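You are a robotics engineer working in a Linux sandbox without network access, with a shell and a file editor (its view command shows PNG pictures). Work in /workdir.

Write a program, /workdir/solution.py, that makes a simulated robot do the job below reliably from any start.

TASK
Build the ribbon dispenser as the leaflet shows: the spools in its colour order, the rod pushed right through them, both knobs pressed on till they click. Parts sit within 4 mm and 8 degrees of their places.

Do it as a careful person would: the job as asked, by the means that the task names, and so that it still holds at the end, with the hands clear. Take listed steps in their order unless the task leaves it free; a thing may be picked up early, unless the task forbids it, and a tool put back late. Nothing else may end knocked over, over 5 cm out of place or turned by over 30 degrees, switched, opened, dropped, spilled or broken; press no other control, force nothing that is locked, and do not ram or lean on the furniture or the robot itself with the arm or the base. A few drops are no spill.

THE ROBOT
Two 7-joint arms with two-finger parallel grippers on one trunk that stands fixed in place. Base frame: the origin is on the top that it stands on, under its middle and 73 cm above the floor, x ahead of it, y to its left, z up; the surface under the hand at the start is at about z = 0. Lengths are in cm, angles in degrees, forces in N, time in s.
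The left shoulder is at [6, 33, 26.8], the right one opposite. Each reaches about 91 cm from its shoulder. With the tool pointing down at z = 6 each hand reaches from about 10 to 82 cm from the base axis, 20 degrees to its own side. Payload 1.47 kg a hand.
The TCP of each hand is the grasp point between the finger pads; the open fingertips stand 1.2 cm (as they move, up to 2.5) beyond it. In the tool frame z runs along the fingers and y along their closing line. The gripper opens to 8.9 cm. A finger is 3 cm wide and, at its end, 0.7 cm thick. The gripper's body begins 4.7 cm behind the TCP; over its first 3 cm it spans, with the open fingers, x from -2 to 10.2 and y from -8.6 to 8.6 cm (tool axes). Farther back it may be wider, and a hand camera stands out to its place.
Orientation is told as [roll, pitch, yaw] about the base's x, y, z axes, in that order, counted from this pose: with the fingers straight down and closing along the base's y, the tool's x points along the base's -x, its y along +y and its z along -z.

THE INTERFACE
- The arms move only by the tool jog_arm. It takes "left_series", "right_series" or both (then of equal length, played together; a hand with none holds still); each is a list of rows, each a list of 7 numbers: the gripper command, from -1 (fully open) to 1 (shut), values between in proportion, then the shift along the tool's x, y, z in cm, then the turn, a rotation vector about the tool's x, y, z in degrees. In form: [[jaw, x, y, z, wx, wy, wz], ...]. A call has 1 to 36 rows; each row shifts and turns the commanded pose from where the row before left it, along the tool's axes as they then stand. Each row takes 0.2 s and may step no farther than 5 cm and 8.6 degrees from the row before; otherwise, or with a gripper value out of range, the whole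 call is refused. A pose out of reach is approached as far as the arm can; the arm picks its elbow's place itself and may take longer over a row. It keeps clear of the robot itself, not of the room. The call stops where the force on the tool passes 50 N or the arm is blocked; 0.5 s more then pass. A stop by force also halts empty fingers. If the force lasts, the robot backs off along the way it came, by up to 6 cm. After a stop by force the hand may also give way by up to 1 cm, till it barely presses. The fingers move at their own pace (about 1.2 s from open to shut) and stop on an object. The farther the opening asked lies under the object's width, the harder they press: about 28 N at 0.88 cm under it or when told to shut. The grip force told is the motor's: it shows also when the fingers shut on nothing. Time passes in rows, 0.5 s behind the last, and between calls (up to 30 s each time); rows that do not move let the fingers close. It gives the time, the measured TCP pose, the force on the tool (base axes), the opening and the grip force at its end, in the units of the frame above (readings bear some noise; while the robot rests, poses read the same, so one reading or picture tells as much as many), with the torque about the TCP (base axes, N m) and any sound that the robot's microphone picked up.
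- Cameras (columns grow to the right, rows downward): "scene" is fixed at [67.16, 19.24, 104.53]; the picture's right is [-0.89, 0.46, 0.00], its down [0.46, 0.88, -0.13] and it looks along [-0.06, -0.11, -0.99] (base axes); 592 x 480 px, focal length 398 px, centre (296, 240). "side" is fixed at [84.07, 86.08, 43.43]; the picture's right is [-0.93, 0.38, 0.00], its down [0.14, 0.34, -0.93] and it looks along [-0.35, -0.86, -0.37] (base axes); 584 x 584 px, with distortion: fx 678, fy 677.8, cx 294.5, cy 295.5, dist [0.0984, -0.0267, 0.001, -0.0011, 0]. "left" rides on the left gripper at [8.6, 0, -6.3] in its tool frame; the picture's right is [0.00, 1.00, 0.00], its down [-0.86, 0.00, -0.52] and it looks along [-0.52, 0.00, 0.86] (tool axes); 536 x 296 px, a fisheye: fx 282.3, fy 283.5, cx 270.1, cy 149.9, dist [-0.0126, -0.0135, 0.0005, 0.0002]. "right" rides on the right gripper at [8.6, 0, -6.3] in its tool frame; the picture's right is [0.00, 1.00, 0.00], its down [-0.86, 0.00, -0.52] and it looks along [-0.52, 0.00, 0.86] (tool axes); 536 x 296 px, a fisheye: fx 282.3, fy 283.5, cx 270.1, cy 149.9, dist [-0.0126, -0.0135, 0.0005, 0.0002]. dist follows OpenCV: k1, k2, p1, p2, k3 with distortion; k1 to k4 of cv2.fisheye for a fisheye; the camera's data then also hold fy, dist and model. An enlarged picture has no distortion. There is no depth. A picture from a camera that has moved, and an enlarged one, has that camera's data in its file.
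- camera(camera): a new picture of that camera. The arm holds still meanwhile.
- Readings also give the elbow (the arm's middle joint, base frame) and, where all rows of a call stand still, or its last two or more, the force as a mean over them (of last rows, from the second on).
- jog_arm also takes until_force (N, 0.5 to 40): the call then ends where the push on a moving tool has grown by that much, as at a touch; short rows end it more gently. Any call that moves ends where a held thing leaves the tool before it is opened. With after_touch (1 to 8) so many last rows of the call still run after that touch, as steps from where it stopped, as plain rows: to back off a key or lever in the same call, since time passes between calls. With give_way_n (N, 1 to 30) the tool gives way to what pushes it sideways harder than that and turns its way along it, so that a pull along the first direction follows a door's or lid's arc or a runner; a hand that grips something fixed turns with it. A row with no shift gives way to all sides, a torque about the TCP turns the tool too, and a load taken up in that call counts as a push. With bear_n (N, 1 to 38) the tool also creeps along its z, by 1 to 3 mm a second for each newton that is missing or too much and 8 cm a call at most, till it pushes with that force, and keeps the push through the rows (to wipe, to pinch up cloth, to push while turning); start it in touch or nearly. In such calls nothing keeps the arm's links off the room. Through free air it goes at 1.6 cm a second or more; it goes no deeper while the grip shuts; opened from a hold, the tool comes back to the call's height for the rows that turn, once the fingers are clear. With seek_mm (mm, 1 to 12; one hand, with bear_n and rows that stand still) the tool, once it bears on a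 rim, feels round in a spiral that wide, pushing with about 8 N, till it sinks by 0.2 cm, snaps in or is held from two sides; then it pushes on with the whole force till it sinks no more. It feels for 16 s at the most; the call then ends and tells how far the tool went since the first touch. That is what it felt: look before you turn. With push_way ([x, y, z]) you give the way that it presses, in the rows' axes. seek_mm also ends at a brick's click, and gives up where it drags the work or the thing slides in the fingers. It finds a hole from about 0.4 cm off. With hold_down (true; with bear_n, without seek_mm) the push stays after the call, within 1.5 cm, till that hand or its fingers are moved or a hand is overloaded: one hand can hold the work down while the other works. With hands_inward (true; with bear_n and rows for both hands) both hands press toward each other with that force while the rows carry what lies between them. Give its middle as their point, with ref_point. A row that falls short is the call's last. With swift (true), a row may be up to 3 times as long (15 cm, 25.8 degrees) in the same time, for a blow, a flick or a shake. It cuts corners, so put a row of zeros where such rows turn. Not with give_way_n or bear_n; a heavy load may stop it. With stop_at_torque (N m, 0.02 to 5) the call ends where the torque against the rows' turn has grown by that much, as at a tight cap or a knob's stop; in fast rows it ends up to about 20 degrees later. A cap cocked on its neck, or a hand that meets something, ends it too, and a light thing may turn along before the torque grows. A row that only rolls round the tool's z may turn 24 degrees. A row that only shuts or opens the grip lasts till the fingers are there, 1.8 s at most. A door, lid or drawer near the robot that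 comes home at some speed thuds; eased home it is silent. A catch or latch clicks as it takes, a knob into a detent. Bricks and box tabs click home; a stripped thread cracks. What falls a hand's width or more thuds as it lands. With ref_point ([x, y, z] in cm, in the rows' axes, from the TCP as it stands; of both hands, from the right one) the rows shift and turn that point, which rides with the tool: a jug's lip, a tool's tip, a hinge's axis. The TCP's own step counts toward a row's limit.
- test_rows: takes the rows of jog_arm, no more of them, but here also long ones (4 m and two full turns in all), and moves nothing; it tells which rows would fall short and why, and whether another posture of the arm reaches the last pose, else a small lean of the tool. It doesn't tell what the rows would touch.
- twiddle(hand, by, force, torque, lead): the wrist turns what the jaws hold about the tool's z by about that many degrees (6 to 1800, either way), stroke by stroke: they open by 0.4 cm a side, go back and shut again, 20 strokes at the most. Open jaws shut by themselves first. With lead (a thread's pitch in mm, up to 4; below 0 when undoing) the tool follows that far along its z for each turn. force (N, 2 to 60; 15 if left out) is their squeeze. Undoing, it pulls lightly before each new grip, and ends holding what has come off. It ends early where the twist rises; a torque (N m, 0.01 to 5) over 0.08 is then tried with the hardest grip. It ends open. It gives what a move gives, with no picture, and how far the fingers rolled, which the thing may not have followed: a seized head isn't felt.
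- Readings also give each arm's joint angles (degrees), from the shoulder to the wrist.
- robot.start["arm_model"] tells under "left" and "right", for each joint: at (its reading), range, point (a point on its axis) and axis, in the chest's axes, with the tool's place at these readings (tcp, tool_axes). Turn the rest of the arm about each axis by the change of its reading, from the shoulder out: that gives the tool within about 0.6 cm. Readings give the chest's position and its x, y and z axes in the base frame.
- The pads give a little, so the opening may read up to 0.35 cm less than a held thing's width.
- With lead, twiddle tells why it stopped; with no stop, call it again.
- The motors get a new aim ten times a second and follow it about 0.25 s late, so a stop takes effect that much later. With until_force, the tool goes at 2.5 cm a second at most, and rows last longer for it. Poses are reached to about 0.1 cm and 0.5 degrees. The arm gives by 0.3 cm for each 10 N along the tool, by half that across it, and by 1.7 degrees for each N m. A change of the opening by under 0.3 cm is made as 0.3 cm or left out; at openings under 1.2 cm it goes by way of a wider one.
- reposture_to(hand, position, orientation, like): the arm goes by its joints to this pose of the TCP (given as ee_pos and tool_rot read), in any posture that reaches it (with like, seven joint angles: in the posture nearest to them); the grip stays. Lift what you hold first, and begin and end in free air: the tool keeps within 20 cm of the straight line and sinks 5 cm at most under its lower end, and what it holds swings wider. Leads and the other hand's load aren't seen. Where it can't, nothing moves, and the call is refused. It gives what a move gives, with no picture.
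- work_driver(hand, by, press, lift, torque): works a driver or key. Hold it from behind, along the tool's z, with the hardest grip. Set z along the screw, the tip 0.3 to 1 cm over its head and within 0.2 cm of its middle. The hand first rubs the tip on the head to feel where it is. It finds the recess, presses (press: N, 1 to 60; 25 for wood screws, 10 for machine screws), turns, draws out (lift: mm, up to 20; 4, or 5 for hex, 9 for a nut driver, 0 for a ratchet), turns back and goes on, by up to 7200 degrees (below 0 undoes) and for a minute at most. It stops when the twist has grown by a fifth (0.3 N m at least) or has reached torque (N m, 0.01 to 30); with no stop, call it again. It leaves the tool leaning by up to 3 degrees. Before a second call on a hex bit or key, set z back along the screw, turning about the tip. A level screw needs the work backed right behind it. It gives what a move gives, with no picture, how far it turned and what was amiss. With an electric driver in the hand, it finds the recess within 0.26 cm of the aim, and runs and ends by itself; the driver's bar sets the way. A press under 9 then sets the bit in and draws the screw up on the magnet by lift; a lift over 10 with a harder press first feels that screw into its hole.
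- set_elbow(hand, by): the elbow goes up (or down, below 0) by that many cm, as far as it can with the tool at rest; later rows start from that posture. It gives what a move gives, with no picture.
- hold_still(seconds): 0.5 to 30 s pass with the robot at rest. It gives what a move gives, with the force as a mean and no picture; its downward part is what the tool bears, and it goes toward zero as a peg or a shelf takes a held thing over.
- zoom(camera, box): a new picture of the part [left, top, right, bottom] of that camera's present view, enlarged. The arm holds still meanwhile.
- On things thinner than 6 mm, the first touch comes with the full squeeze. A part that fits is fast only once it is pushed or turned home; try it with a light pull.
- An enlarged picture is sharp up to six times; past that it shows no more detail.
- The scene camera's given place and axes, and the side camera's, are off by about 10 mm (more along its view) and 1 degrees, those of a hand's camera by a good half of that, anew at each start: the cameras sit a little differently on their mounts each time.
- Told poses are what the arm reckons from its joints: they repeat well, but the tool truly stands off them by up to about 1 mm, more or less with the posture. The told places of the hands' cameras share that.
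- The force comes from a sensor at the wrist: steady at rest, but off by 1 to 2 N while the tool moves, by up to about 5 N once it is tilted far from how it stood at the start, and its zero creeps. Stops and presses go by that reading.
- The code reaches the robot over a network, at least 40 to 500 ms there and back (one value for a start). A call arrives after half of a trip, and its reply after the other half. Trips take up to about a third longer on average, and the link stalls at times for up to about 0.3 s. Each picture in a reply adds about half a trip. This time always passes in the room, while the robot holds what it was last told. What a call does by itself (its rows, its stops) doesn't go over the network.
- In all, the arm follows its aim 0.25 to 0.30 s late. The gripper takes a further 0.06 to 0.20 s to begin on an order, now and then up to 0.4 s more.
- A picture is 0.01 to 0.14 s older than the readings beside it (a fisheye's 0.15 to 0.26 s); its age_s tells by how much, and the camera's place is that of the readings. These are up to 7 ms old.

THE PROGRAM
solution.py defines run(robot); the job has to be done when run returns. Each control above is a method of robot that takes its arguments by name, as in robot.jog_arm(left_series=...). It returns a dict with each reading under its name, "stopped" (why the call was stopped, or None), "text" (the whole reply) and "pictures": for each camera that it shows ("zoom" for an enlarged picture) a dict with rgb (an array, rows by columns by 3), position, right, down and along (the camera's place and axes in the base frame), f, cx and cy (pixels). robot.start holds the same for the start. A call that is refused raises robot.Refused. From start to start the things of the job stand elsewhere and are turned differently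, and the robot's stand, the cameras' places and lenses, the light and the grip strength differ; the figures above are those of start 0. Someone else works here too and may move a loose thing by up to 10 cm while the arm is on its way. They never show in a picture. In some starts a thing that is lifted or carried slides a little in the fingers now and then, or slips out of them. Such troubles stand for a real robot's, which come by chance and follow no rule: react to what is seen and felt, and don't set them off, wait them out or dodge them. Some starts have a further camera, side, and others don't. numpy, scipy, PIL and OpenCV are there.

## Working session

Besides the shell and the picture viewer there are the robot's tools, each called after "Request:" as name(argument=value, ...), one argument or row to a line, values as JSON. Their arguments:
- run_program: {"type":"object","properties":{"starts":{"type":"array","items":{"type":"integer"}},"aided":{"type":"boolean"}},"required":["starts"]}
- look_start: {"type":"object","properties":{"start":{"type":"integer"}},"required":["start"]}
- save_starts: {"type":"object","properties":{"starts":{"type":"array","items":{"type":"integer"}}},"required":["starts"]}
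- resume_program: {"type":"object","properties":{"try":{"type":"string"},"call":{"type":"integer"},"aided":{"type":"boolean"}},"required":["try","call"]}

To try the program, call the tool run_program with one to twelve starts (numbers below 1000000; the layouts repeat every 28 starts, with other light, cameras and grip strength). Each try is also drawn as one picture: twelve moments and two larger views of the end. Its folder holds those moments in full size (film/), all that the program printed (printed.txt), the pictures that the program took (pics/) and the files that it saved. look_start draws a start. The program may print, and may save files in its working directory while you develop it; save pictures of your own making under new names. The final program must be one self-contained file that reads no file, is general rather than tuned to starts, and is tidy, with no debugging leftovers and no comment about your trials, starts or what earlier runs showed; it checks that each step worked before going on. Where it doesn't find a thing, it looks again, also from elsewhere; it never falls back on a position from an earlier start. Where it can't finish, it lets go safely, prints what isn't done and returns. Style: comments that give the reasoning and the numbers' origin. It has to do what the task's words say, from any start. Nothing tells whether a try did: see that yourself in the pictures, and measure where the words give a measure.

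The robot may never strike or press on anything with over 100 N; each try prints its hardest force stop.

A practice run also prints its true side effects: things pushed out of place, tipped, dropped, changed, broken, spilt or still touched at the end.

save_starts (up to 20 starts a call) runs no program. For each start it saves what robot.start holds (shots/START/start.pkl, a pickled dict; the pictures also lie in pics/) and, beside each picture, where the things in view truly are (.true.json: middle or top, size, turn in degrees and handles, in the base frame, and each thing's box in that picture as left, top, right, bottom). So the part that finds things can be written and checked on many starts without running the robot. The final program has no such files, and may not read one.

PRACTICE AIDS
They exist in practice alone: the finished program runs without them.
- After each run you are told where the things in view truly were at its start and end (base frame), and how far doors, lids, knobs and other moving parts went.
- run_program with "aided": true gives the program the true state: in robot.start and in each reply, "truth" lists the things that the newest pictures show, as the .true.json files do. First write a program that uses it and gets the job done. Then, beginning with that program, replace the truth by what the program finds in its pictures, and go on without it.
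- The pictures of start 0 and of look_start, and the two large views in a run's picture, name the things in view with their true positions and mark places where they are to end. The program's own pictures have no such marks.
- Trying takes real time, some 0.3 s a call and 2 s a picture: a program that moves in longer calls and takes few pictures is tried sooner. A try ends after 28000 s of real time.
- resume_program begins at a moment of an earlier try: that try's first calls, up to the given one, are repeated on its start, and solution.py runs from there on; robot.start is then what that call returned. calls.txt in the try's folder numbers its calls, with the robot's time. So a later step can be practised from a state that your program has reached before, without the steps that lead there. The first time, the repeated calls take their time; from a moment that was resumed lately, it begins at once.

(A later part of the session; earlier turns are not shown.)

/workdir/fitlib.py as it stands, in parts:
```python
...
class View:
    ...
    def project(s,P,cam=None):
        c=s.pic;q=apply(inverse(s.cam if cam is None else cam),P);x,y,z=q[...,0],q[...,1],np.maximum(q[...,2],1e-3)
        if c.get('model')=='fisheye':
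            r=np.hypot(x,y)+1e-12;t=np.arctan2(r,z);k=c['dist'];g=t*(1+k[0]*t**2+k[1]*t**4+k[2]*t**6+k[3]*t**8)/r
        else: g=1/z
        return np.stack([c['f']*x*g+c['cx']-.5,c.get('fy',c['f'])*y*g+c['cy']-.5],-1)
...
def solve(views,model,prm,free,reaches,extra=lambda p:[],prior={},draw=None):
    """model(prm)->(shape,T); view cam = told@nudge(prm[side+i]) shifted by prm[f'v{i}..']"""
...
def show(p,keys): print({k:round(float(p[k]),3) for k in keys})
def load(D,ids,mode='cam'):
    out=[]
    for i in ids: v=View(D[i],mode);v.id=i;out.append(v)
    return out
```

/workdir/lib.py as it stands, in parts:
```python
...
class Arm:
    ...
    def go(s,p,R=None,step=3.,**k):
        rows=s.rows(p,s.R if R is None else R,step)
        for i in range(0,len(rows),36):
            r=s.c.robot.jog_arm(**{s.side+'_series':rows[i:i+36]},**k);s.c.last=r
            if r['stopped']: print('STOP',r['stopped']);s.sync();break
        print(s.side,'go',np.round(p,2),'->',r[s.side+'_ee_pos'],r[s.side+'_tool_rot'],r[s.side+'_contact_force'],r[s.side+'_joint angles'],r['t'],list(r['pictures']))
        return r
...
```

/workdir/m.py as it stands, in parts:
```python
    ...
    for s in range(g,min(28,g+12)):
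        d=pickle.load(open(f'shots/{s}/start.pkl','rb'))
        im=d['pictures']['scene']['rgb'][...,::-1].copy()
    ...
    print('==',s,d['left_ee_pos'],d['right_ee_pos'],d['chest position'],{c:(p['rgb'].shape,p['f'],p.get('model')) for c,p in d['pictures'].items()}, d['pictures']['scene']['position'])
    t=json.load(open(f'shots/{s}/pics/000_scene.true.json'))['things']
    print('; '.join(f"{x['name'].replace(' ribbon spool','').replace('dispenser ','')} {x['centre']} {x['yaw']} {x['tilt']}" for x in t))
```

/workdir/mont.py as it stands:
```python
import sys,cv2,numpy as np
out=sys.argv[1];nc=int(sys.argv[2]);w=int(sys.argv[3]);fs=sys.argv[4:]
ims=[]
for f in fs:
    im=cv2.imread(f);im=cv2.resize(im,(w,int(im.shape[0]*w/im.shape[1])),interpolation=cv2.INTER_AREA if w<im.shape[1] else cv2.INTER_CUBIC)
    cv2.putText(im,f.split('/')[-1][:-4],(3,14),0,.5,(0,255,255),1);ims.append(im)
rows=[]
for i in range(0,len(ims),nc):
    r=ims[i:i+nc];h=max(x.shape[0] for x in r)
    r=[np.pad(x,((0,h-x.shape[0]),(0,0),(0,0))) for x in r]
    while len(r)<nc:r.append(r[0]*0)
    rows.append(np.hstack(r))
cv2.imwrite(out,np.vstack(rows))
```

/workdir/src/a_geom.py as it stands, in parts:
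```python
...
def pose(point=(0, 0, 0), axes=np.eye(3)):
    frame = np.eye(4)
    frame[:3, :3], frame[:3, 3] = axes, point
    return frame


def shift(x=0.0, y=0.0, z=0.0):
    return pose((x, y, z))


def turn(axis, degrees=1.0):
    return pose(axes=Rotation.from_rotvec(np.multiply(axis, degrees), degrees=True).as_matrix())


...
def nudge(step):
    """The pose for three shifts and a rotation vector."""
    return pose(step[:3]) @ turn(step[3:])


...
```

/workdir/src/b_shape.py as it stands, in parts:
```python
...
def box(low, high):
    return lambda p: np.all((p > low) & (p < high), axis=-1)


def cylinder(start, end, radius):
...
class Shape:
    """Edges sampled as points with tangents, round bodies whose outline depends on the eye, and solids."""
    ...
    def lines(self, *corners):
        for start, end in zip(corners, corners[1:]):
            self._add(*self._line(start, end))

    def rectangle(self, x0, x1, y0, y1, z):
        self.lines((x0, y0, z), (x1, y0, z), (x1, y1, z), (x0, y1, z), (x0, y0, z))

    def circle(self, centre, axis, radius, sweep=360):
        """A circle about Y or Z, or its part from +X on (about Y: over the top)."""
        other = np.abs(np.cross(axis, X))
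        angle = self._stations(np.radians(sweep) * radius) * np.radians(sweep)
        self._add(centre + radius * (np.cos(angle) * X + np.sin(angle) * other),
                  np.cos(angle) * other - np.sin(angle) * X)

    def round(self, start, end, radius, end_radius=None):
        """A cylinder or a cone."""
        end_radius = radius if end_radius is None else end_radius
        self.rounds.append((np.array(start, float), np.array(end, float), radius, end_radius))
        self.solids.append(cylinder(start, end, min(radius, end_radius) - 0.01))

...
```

View /workdir/v/a.png

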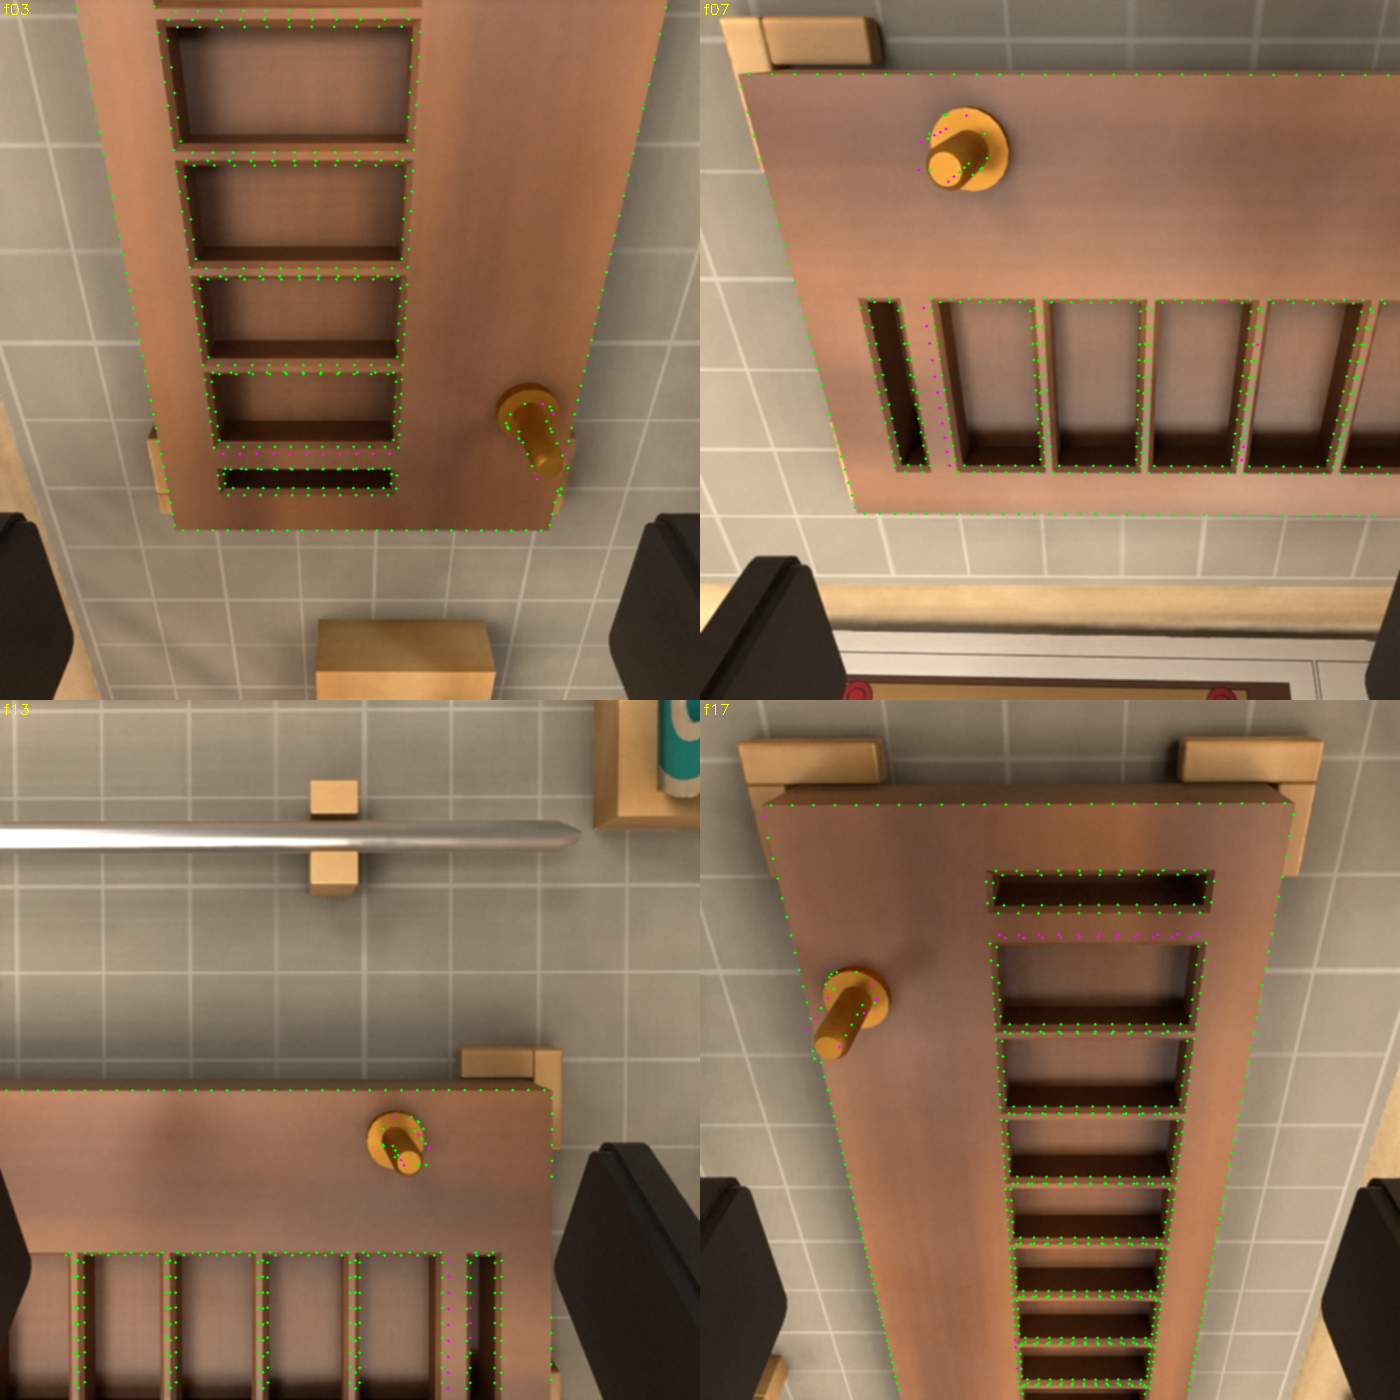

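```bash
cd /workdir; python3 - <<'E'
s=open('meas1.py').read()
s=s[:s.index("p=dict(")]+'''
he=[f'right{i}' for i in range(6)];hl=[f'left{i}' for i in range(6)]
p=dict(x=41.0,y=-2,z=3.3,yaw=0,x0=-3.55,x1=6.55,hl=14.55,pitch=2.35,px=2.13,py=.97,c=.12,c2=.12,cz=.12,sy0=12.83,sx=2.13,sy=.32,pinx=5.33,piny=10.55,ch=.3,cr=.7,ph=2.5,pr=.33,tr=.22,fine=1)
p.update(dict(zip(he,[.062,.143,.668,.039,-.15,.027])))
if __name__=='__main__':
    V=load(D,[3,5,7,11,13,15,17,19],'tcp');fr=['x','y','z','yaw','x0','x1','hl','sy0','pitch','px','py','sx','sy']+he
    vk=[f'v{v.id}{a}' for v in V for a in 'xyz']
    fr2=fr+['pinx','piny','ch','cr','ph','pr','tr']
    p=solve(V,base,p,['pinx','piny','ph'],[.2,.2,.15,.1])
    fr2+=['c','c2','cz']
    p=solve(V,base,p,fr2+vk,[.08,.06,.06,.05,.05],prior={k:.003 for k in vk});show(p,fr2);print(np.round([p[k] for k in vk],3).reshape(-1,3).T)
    V=load(D,[62,64,66,68],'tcp')
    p['fine']=0;p=solve(V,base,p,hl[:3],[.8,.8,.6,.4,.3]);p['fine']=1
    V=load(D,[63,65,67,69],'tcp')
    q=solve(V,base,p,hl+['x','y','yaw'],[.3,.2,.15,.1,.08,.06,.05]);show(q,hl+['x','y','yaw'])
    p.update({k:q[k] for k in hl})
    pickle.dump(p,open('p_base.pkl','wb'))
'''
open('meas1.py','w').write(s)
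E
python3 meas1.py
cat > meas2.py <<'E'
from fitlib import *
D=pickle.load(open('runs/006_start2/D.pkl','rb'));b=pickle.load(open('p_base.pkl','rb'))
H={k:v for k,v in b.items() if k[:4] in('left','righ')}
def floor(z):
    s=Shape(1);s.solids.append(box([-99,-99,-9],[199,99,z]));return lambda p:[(s,pose())]
def spool(p):
    s=Shape(.20137)
    for g in (-1,1):
        for r in ('r0','r1','r2','r3'): s.circle(g*p['h']*Y,Y,p[r])
        s.circle(g*(p['h']-p['t'])*Y,Y,p['r0']);s.circle(g*(p['h']-p['t'])*Y,Y,p['rr'])
        s.solids.append(cylinder(g*p['h']*Y,g*(p['h']-p['t'])*Y,p['r0']))
    s.round(-.78*Y,.78*Y,p['rr'])
    return s,shift(p['x'],p['y'],p['z'])@turn(Z,p['yaw'])
p=dict(H,x=57.2,y=-20.6,z=4,yaw=0,h=.9,t=.12,r0=2.5,r1=2.1,r2=1.2,r3=.8,rr=2.3)
V=load(D,[27,29,31],'tcp');p=solve(V,spool,p,list('xyz'),[.2,.15,.1],floor(2.7));k=[k for k in p if k not in H]
p=solve(V,spool,p,k,[.1,.08,.06,.05,.05],floor(2.7));show(p,k)
def plate(p):
    s=Shape(.20137)
    for g in (-1,1):
        y=g*p['h'];s.circle(y*Y,Y,p['rh']);s.circle(y*Y+p['cz']*Z,Y,p['r'],180)
        s.lines((p['r'],y,p['cz']),(p['r'],y,p['sh']),(2.1,y,p['sh']));s.lines((-p['r'],y,p['cz']),(-p['r'],y,p['sh']),(-2.1,y,p['sh']))
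    s.solids+=[cylinder(-p['h']*Y+p['cz']*Z,p['h']*Y+p['cz']*Z,p['r']),box([-p['r'],-p['h'],p['sh']],[p['r'],p['h'],p['cz']])]
    return s,shift(p['x'],p['y'],p['z'])@turn(Z,p['yaw'])
p=dict(H,x=44,y=-26,z=4.6,yaw=0,h=.3,rh=.5,r=2.8,cz=.5,sh=-1.5)
V=load(D,[33,35,37,39],'tcp');p=solve(V,plate,p,['x','y','z','cz','sh'],[.3,.2,.15,.1],floor(2.7));k=[k for k in p if k not in H]
p=solve(V,plate,p,k,[.15,.1,.08,.06,.05,.05],floor(2.7));show(p,k)
def bar(p):
    s=Shape(.20137)
    s.rectangle(-p['w'],p['w'],-p['l'],p['l'],0)
    for g in (-1,1): s.circle(g*p['hy']*Y,Z,p['rh'])
    return s,shift(p['x'],p['y'],p['z'])@turn(Z,p['yaw'])
p=dict(H,x=60,y=-2,z=2.1,yaw=0,w=.8,l=12,hy=10.55,rh=.4)
V=load(D,[21,23,25],'tcp');k=[k for k in p if k not in H]
p=solve(V,bar,p,k,[.15,.1,.08,.06,.05,.05],floor(1));show(p,k)
def knob(p):
    s=Shape(.10137)
    s.circle(0*Z,Z,p['r']);s.circle(p['h']*Z,Z,p['r']);s.round(0*Z,p['h']*Z,p['r'])
    return s,shift(p['x'],p['y'],p['z'])
p=dict(H,x=48,y=20,z=1.1,r=.9,h=1.4)
V=load(D,[55,57],'tcp');k=[k for k in p if k not in H]
p=solve(V,knob,p,k,[.25,.2,.15,.1,.08,.06,.05,.05],floor(.8));show(p,k)
def rod(p):
    s=Shape(.10137)
    s.circle(.03*Y,Y,p['r']-.03);s.circle(p['h']*Y,Y,p['r']-.15);s.round(0*Y,(p['h']-.2)*Y,p['r']);s.round(0*Y,-p['l']*Y,p['rr']);s.round(-p['l']*Y,-p['tip']*Y,p['rr'],p['rt'])
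    s.circle(-p['tip']*Y,Y,p['rt'])
    return s,shift(p['x'],p['y'],p['z'])@turn(Z,p['yaw'])
p=dict(H,x=53.9,y=10.55,z=3.1,r=.9,h=2.4,rr=.35,l=27.2,tip=27.8,rt=.13,yaw=0)
V=load(D,[59,61,13,21,23,25,31],'tcp');k=[k for k in p if k not in H]
p=solve(V,rod,p,k,[.25,.2,.15,.1,.08,.06,.05,.05],floor(.8));show(p,k)
E
python3 meas2.py;python3 mont.py v/a.png 4 430 v/f{11,29,33,37,21,55,59,31}.png
```

```text
per view med err mm [0.33, 0.31, 0.34, 0.34, 0.38, 0.24, 0.26, 0.18]
per view med err mm [0.11, 0.05, 0.07, 0.04, 0.05, 0.06, 0.05, 0.12]
{'x': 41.03, 'y': -2.008, 'z': 3.307, 'yaw': -0.035, 'x0': -3.529, 'x1': 6.473, 'hl': 14.499, 'sy0': 12.797, 'pitch': 2.359, 'px': 2.07, 'py': 0.972, 'sx': 2.071, 'sy': 0.316, 'right0': 0.071, 'right1': 0.15, 'right2': 0.806, 'right3': 0.097, 'right4': -0.171, 'right5': 0.033, 'pinx': 5.267, 'piny': 10.495, 'ch': 0.299, 'cr': 0.696, 'ph': 2.203, 'pr': 0.341, 'tr': 0.248, 'c': 0.122, 'c2': 0.122, 'cz': 0.128}
[[-0.004 -0.003 -0.002  0.002  0.001  0.001  0.002  0.004]
 [ 0.004  0.002 -0.008  0.    -0.002 -0.004  0.002  0.005]
 [-0.001 -0.001 -0.    -0.     0.    -0.001  0.001  0.003]]
per view med err mm [0.51, 0.18, 0.62, 0.58]
per view med err mm [0.05, 0.07, 0.13, 0.06]
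{'left0': 0.487, 'left1': -0.036, 'left2': -0.186, 'left3': 0.385, 'left4': 0.061, 'left5': 0.035, 'x': 40.968, 'y': -2.027, 'yaw': -0.034}
per view med err mm [0.09, 0.09, 0.13]
per view med err mm [0.03, 0.02, 0.17]
{'x': 57.252, 'y': -20.596, 'z': 4.008, 'yaw': -0.127, 'h': 0.908, 't': 0.139, 'r0': 2.493, 'r1': 2.089, 'r2': 1.193, 'r3': 0.78, 'rr': 2.314}
per view med err mm [0.09, 0.05, 0.06, 0.08]
per view med err mm [0.09, 0.03, 0.05, 0.06]
{'x': 43.981, 'y': -25.995, 'z': 4.594, 'yaw': 0.01, 'h': 0.303, 'rh': 0.55, 'r': 2.803, 'cz': 0.494, 'sh': -1.503}
per view med err mm [0.06, 0.06, 0.04]
{'x': 59.981, 'y': -2.01, 'z': 2.105, 'yaw': 0.026, 'w': 0.792, 'l': 11.972, 'hy': 10.494, 'rh': 0.404}
per view med err mm [0.04, 0.05]
{'x': 47.972, 'y': 19.96, 'z': 1.066, 'r': 0.898, 'h': 1.395}
per view med err mm [0.04, 0.04, 0.16, 0.23, 0.22, 0.23, 0.13]
{'x': 53.907, 'y': 10.618, 'z': 3.091, 'r': 0.885, 'h': 2.42, 'rr': 0.38, 'l': 27.206, 'tip': 27.818, 'rt': 0.128, 'yaw': 0.082}
```

View /workdir/v/a.png

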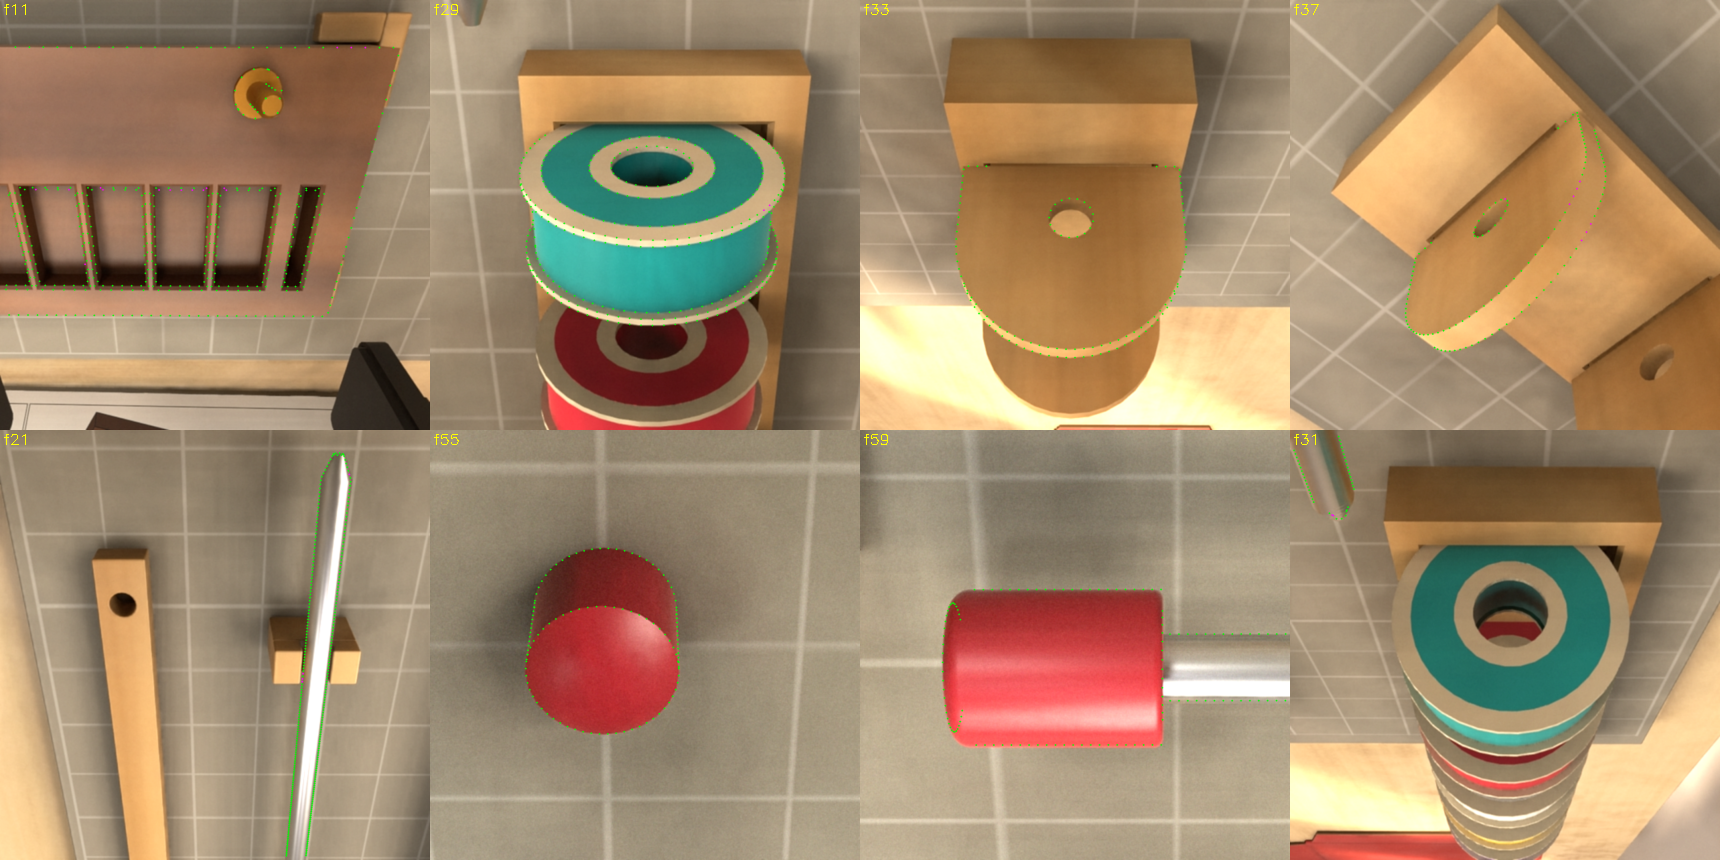

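```bash
cd /workdir
cat > meas3.py <<'E'
from fitlib import *
D=pickle.load(open('runs/006_start2/D.pkl','rb'));b=pickle.load(open('p_base.pkl','rb'))
def cam(i):
    v=load(D,[i],'tcp')[0];v.cam=v.told@nudge([b[v.pic['side']+str(k)] for k in range(6)]);return v
def ray(i,u,vv,size):
    v=cam(i);c=v.pic;k=536/size;return v.cam[:3,3],v.cam[:3,:3]@[(u*k-c['cx'])/c['f'],(vv*k-c['cy'])/c['f'],1]
def at(i,u,vv,size,ax,val):
    o,d=ray(i,u,vv,size);return np.round(o+d*(val-o[ax])/d[ax],2)
a=at(31,111,41,480,2,1.1);print('rack',a,at(31,409,43,480,2,1.1),at(31,105,102,480,1,a[1]))
a=at(33,103,43,480,2,1.1);print('stand',a,at(33,369,45,480,2,1.1),at(33,94,114,480,1,a[1]))
a=at(21,270,186,430,2,1.1);print('rest',a,at(21,346,186,430,2,1.1));t=at(21,273,221,430,1,a[1]);print(t,at(21,274,253,430,2,t[2]))
E
python3 meas3.py
cat > a.py <<'E'
from lib import *
ims=[]
for s in range(28):
    d=pickle.load(open(f'shots/{s}/start.pkl','rb'));t=json.load(open(f'shots/{s}/pics/000_scene.true.json'))['things']
    bar=[x for x in t if 'bar' in x['name']][0];a=np.radians(bar['yaw']-90);c=np.array(bar['centre'])
    U,V=np.meshgrid(np.arange(-50,-8,1/6),np.arange(-22,22,1/6),indexing='ij')
    P=np.stack([c[0]+U*np.cos(a)-V*np.sin(a),c[1]+U*np.sin(a)+V*np.cos(a),U*0+3],-1)
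    p=d['pictures']['scene'];uv=project(p,P.reshape(-1,3)).reshape(*U.shape,2).astype(np.float32)
    im=cv2.remap(np.clip(p['rgb'][...,::-1]*1.4,0,255).astype(np.uint8),uv[...,0],uv[...,1],cv2.INTER_CUBIC);cv2.putText(im,str(s),(3,245),0,.6,(0,255,255),2);ims.append(im)
cv2.imwrite('v/a.png',np.vstack([np.hstack(ims[i:i+7]) for i in range(0,28,7)]))
E
python3 a.py
```

```text
rack [ 54.57 -18.54   1.1 ] [ 60.42 -18.59   1.1 ] [ 54.57 -18.54   2.48]
stand [ 41.06 -23.     1.1 ] [ 46.9  -23.05   1.1 ] [ 41.08 -23.     3.06]
rest [ 55.26 -11.61   1.1 ] [ 52.7  -11.61   1.1 ]
[ 55.35 -11.61   3.42] [ 55.26 -10.45   3.42]
```

View /workdir/v/a.png

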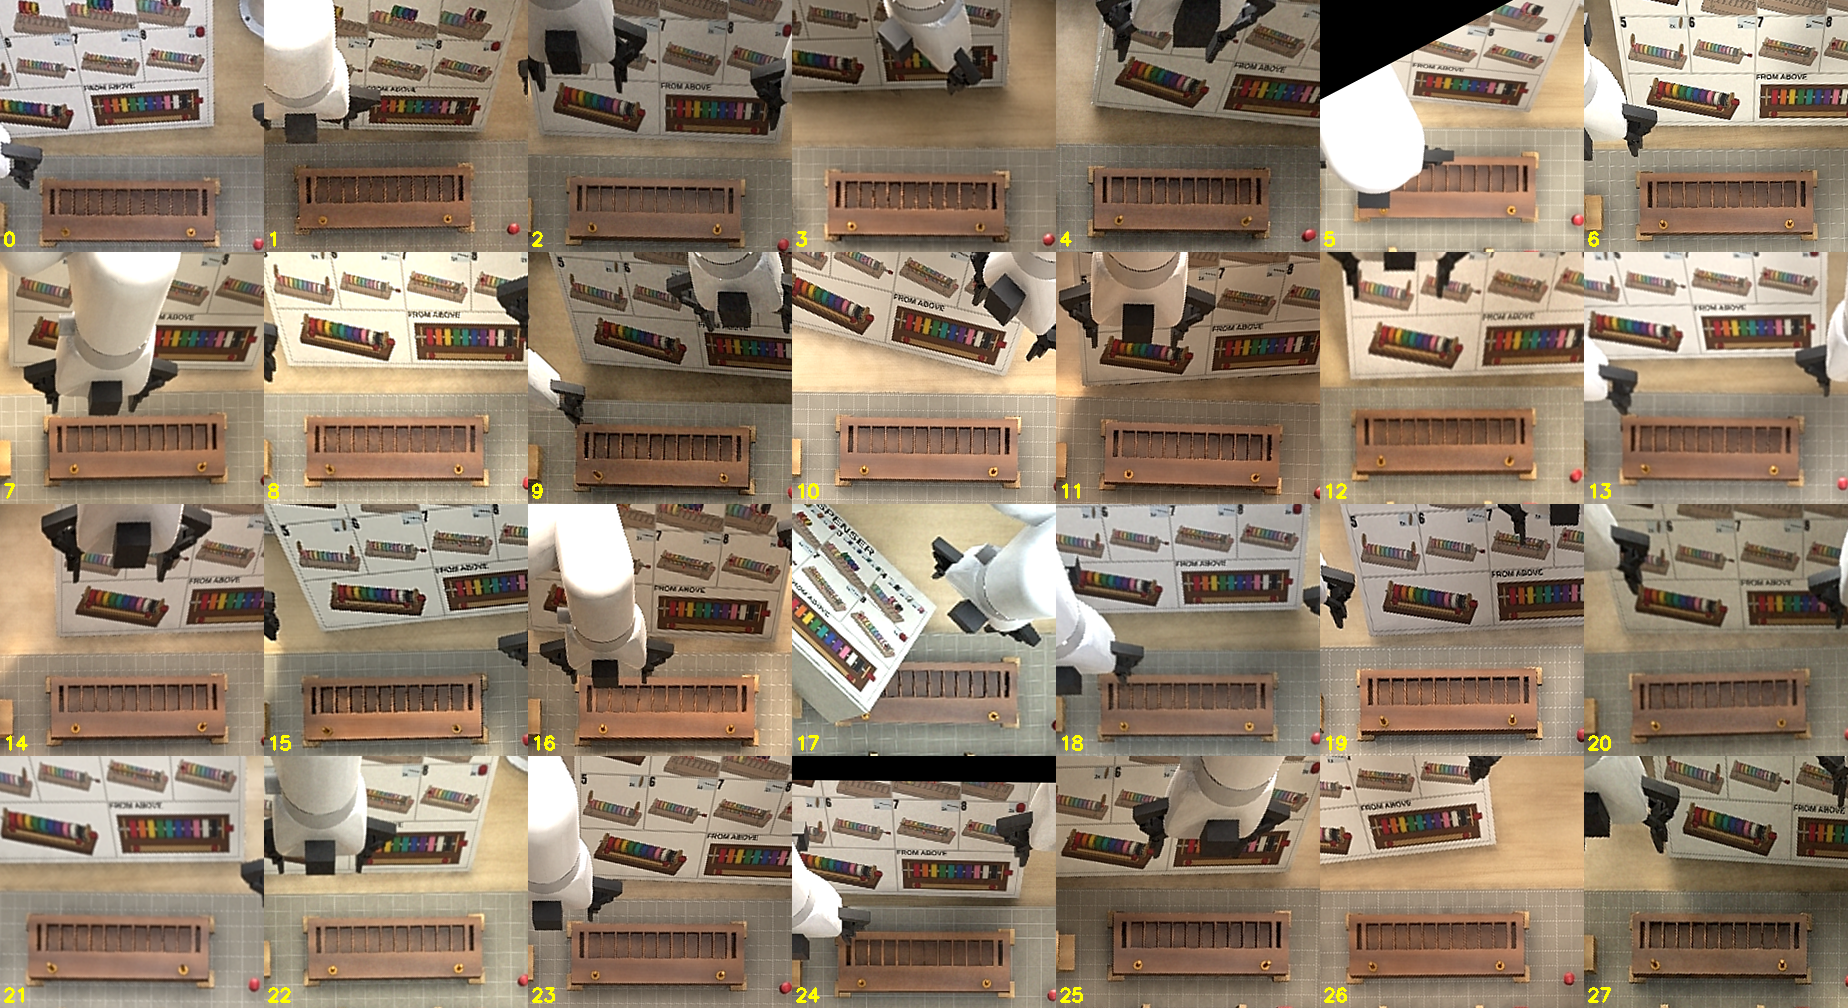

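```bash
cd /workdir; python3 mont.py v/a.png 2 750 shots/17/pics/000_{scene,side}.png shots/17/pics/000_{right,left}.png
```

```text
(no output)
```

View /workdir/v/a.png

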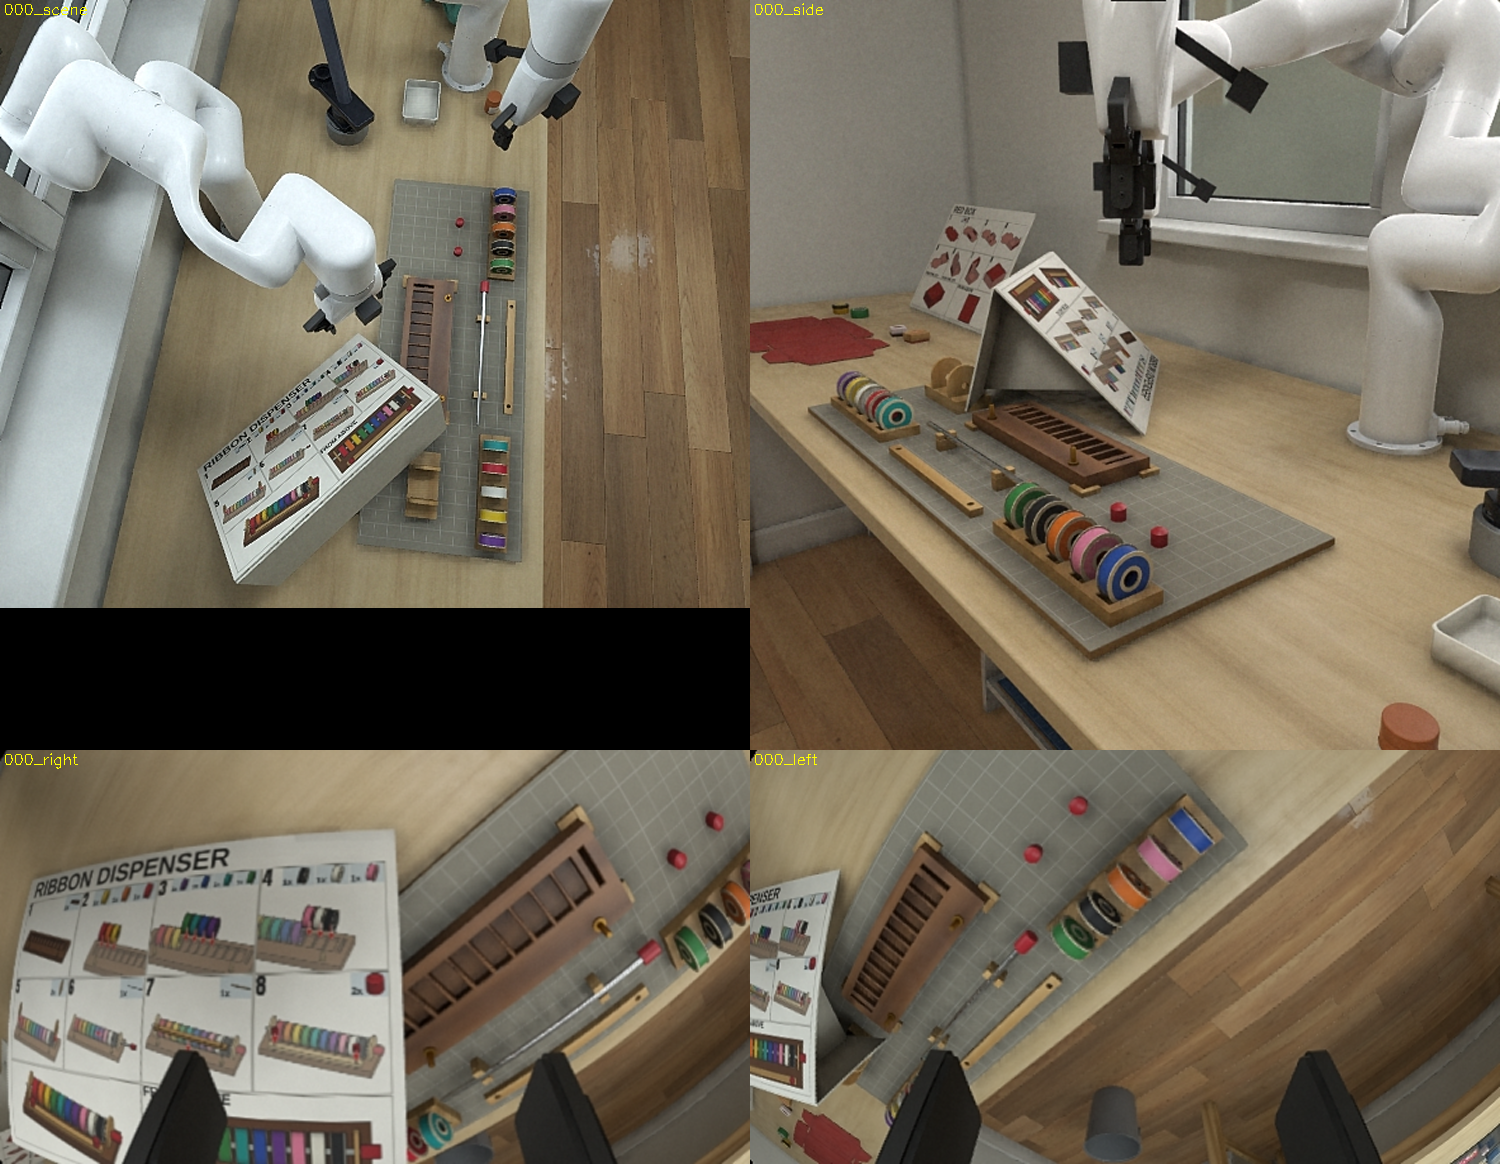

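Request:
save_starts(
  starts=[45,73,101,31,38,54,59,66],
)

```text
shots/45: start.pkl, pics/000_scene.true.json, pics/000_right.true.json, pics/000_left.true.json, pics/000_side.true.json
shots/73: start.pkl, pics/000_scene.true.json, pics/000_right.true.json, pics/000_left.true.json, pics/000_side.true.json
shots/101: start.pkl, pics/000_scene.true.json, pics/000_right.true.json, pics/000_left.true.json, pics/000_side.true.json
shots/31: start.pkl, pics/000_scene.true.json, pics/000_right.true.json, pics/000_left.true.json, pics/000_side.true.json
shots/38: start.pkl, pics/000_scene.true.json, pics/000_right.true.json, pics/000_left.true.json, pics/000_side.true.json
shots/54: start.pkl, pics/000_scene.true.json, pics/000_right.true.json, pics/000_left.true.json, pics/000_side.true.json
shots/59: start.pkl, pics/000_scene.true.json, pics/000_right.true.json, pics/000_left.true.json, pics/000_side.true.json
shots/66: start.pkl, pics/000_scene.true.json, pics/000_right.true.json, pics/000_left.true.json, pics/000_side.true.json
```

```bash
cd /workdir; python3 mont.py v/a.png 4 440 shots/{45,73,101,31,38,54,59,66}/pics/000_scene.png; for s in 17 45 73 101; do python3 -c "
import json;t=json.load(open('shots/$s/pics/000_scene.true.json'))['things'];print([(x['centre'],x['tilt']) for x in t if 'plate' in x['name']])"; done
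```

```text
[([75.0, -41.0, 4.7], 0), ([70.8, -36.7, 4.7], 0)]
[([75.0, -41.0, 4.7], 0), ([70.8, -36.7, 4.7], 0)]
[([75.0, -41.0, 4.7], 0), ([70.8, -36.7, 4.7], 0)]
[([75.0, -41.0, 4.7], 0), ([70.8, -36.7, 4.7], 0)]
```

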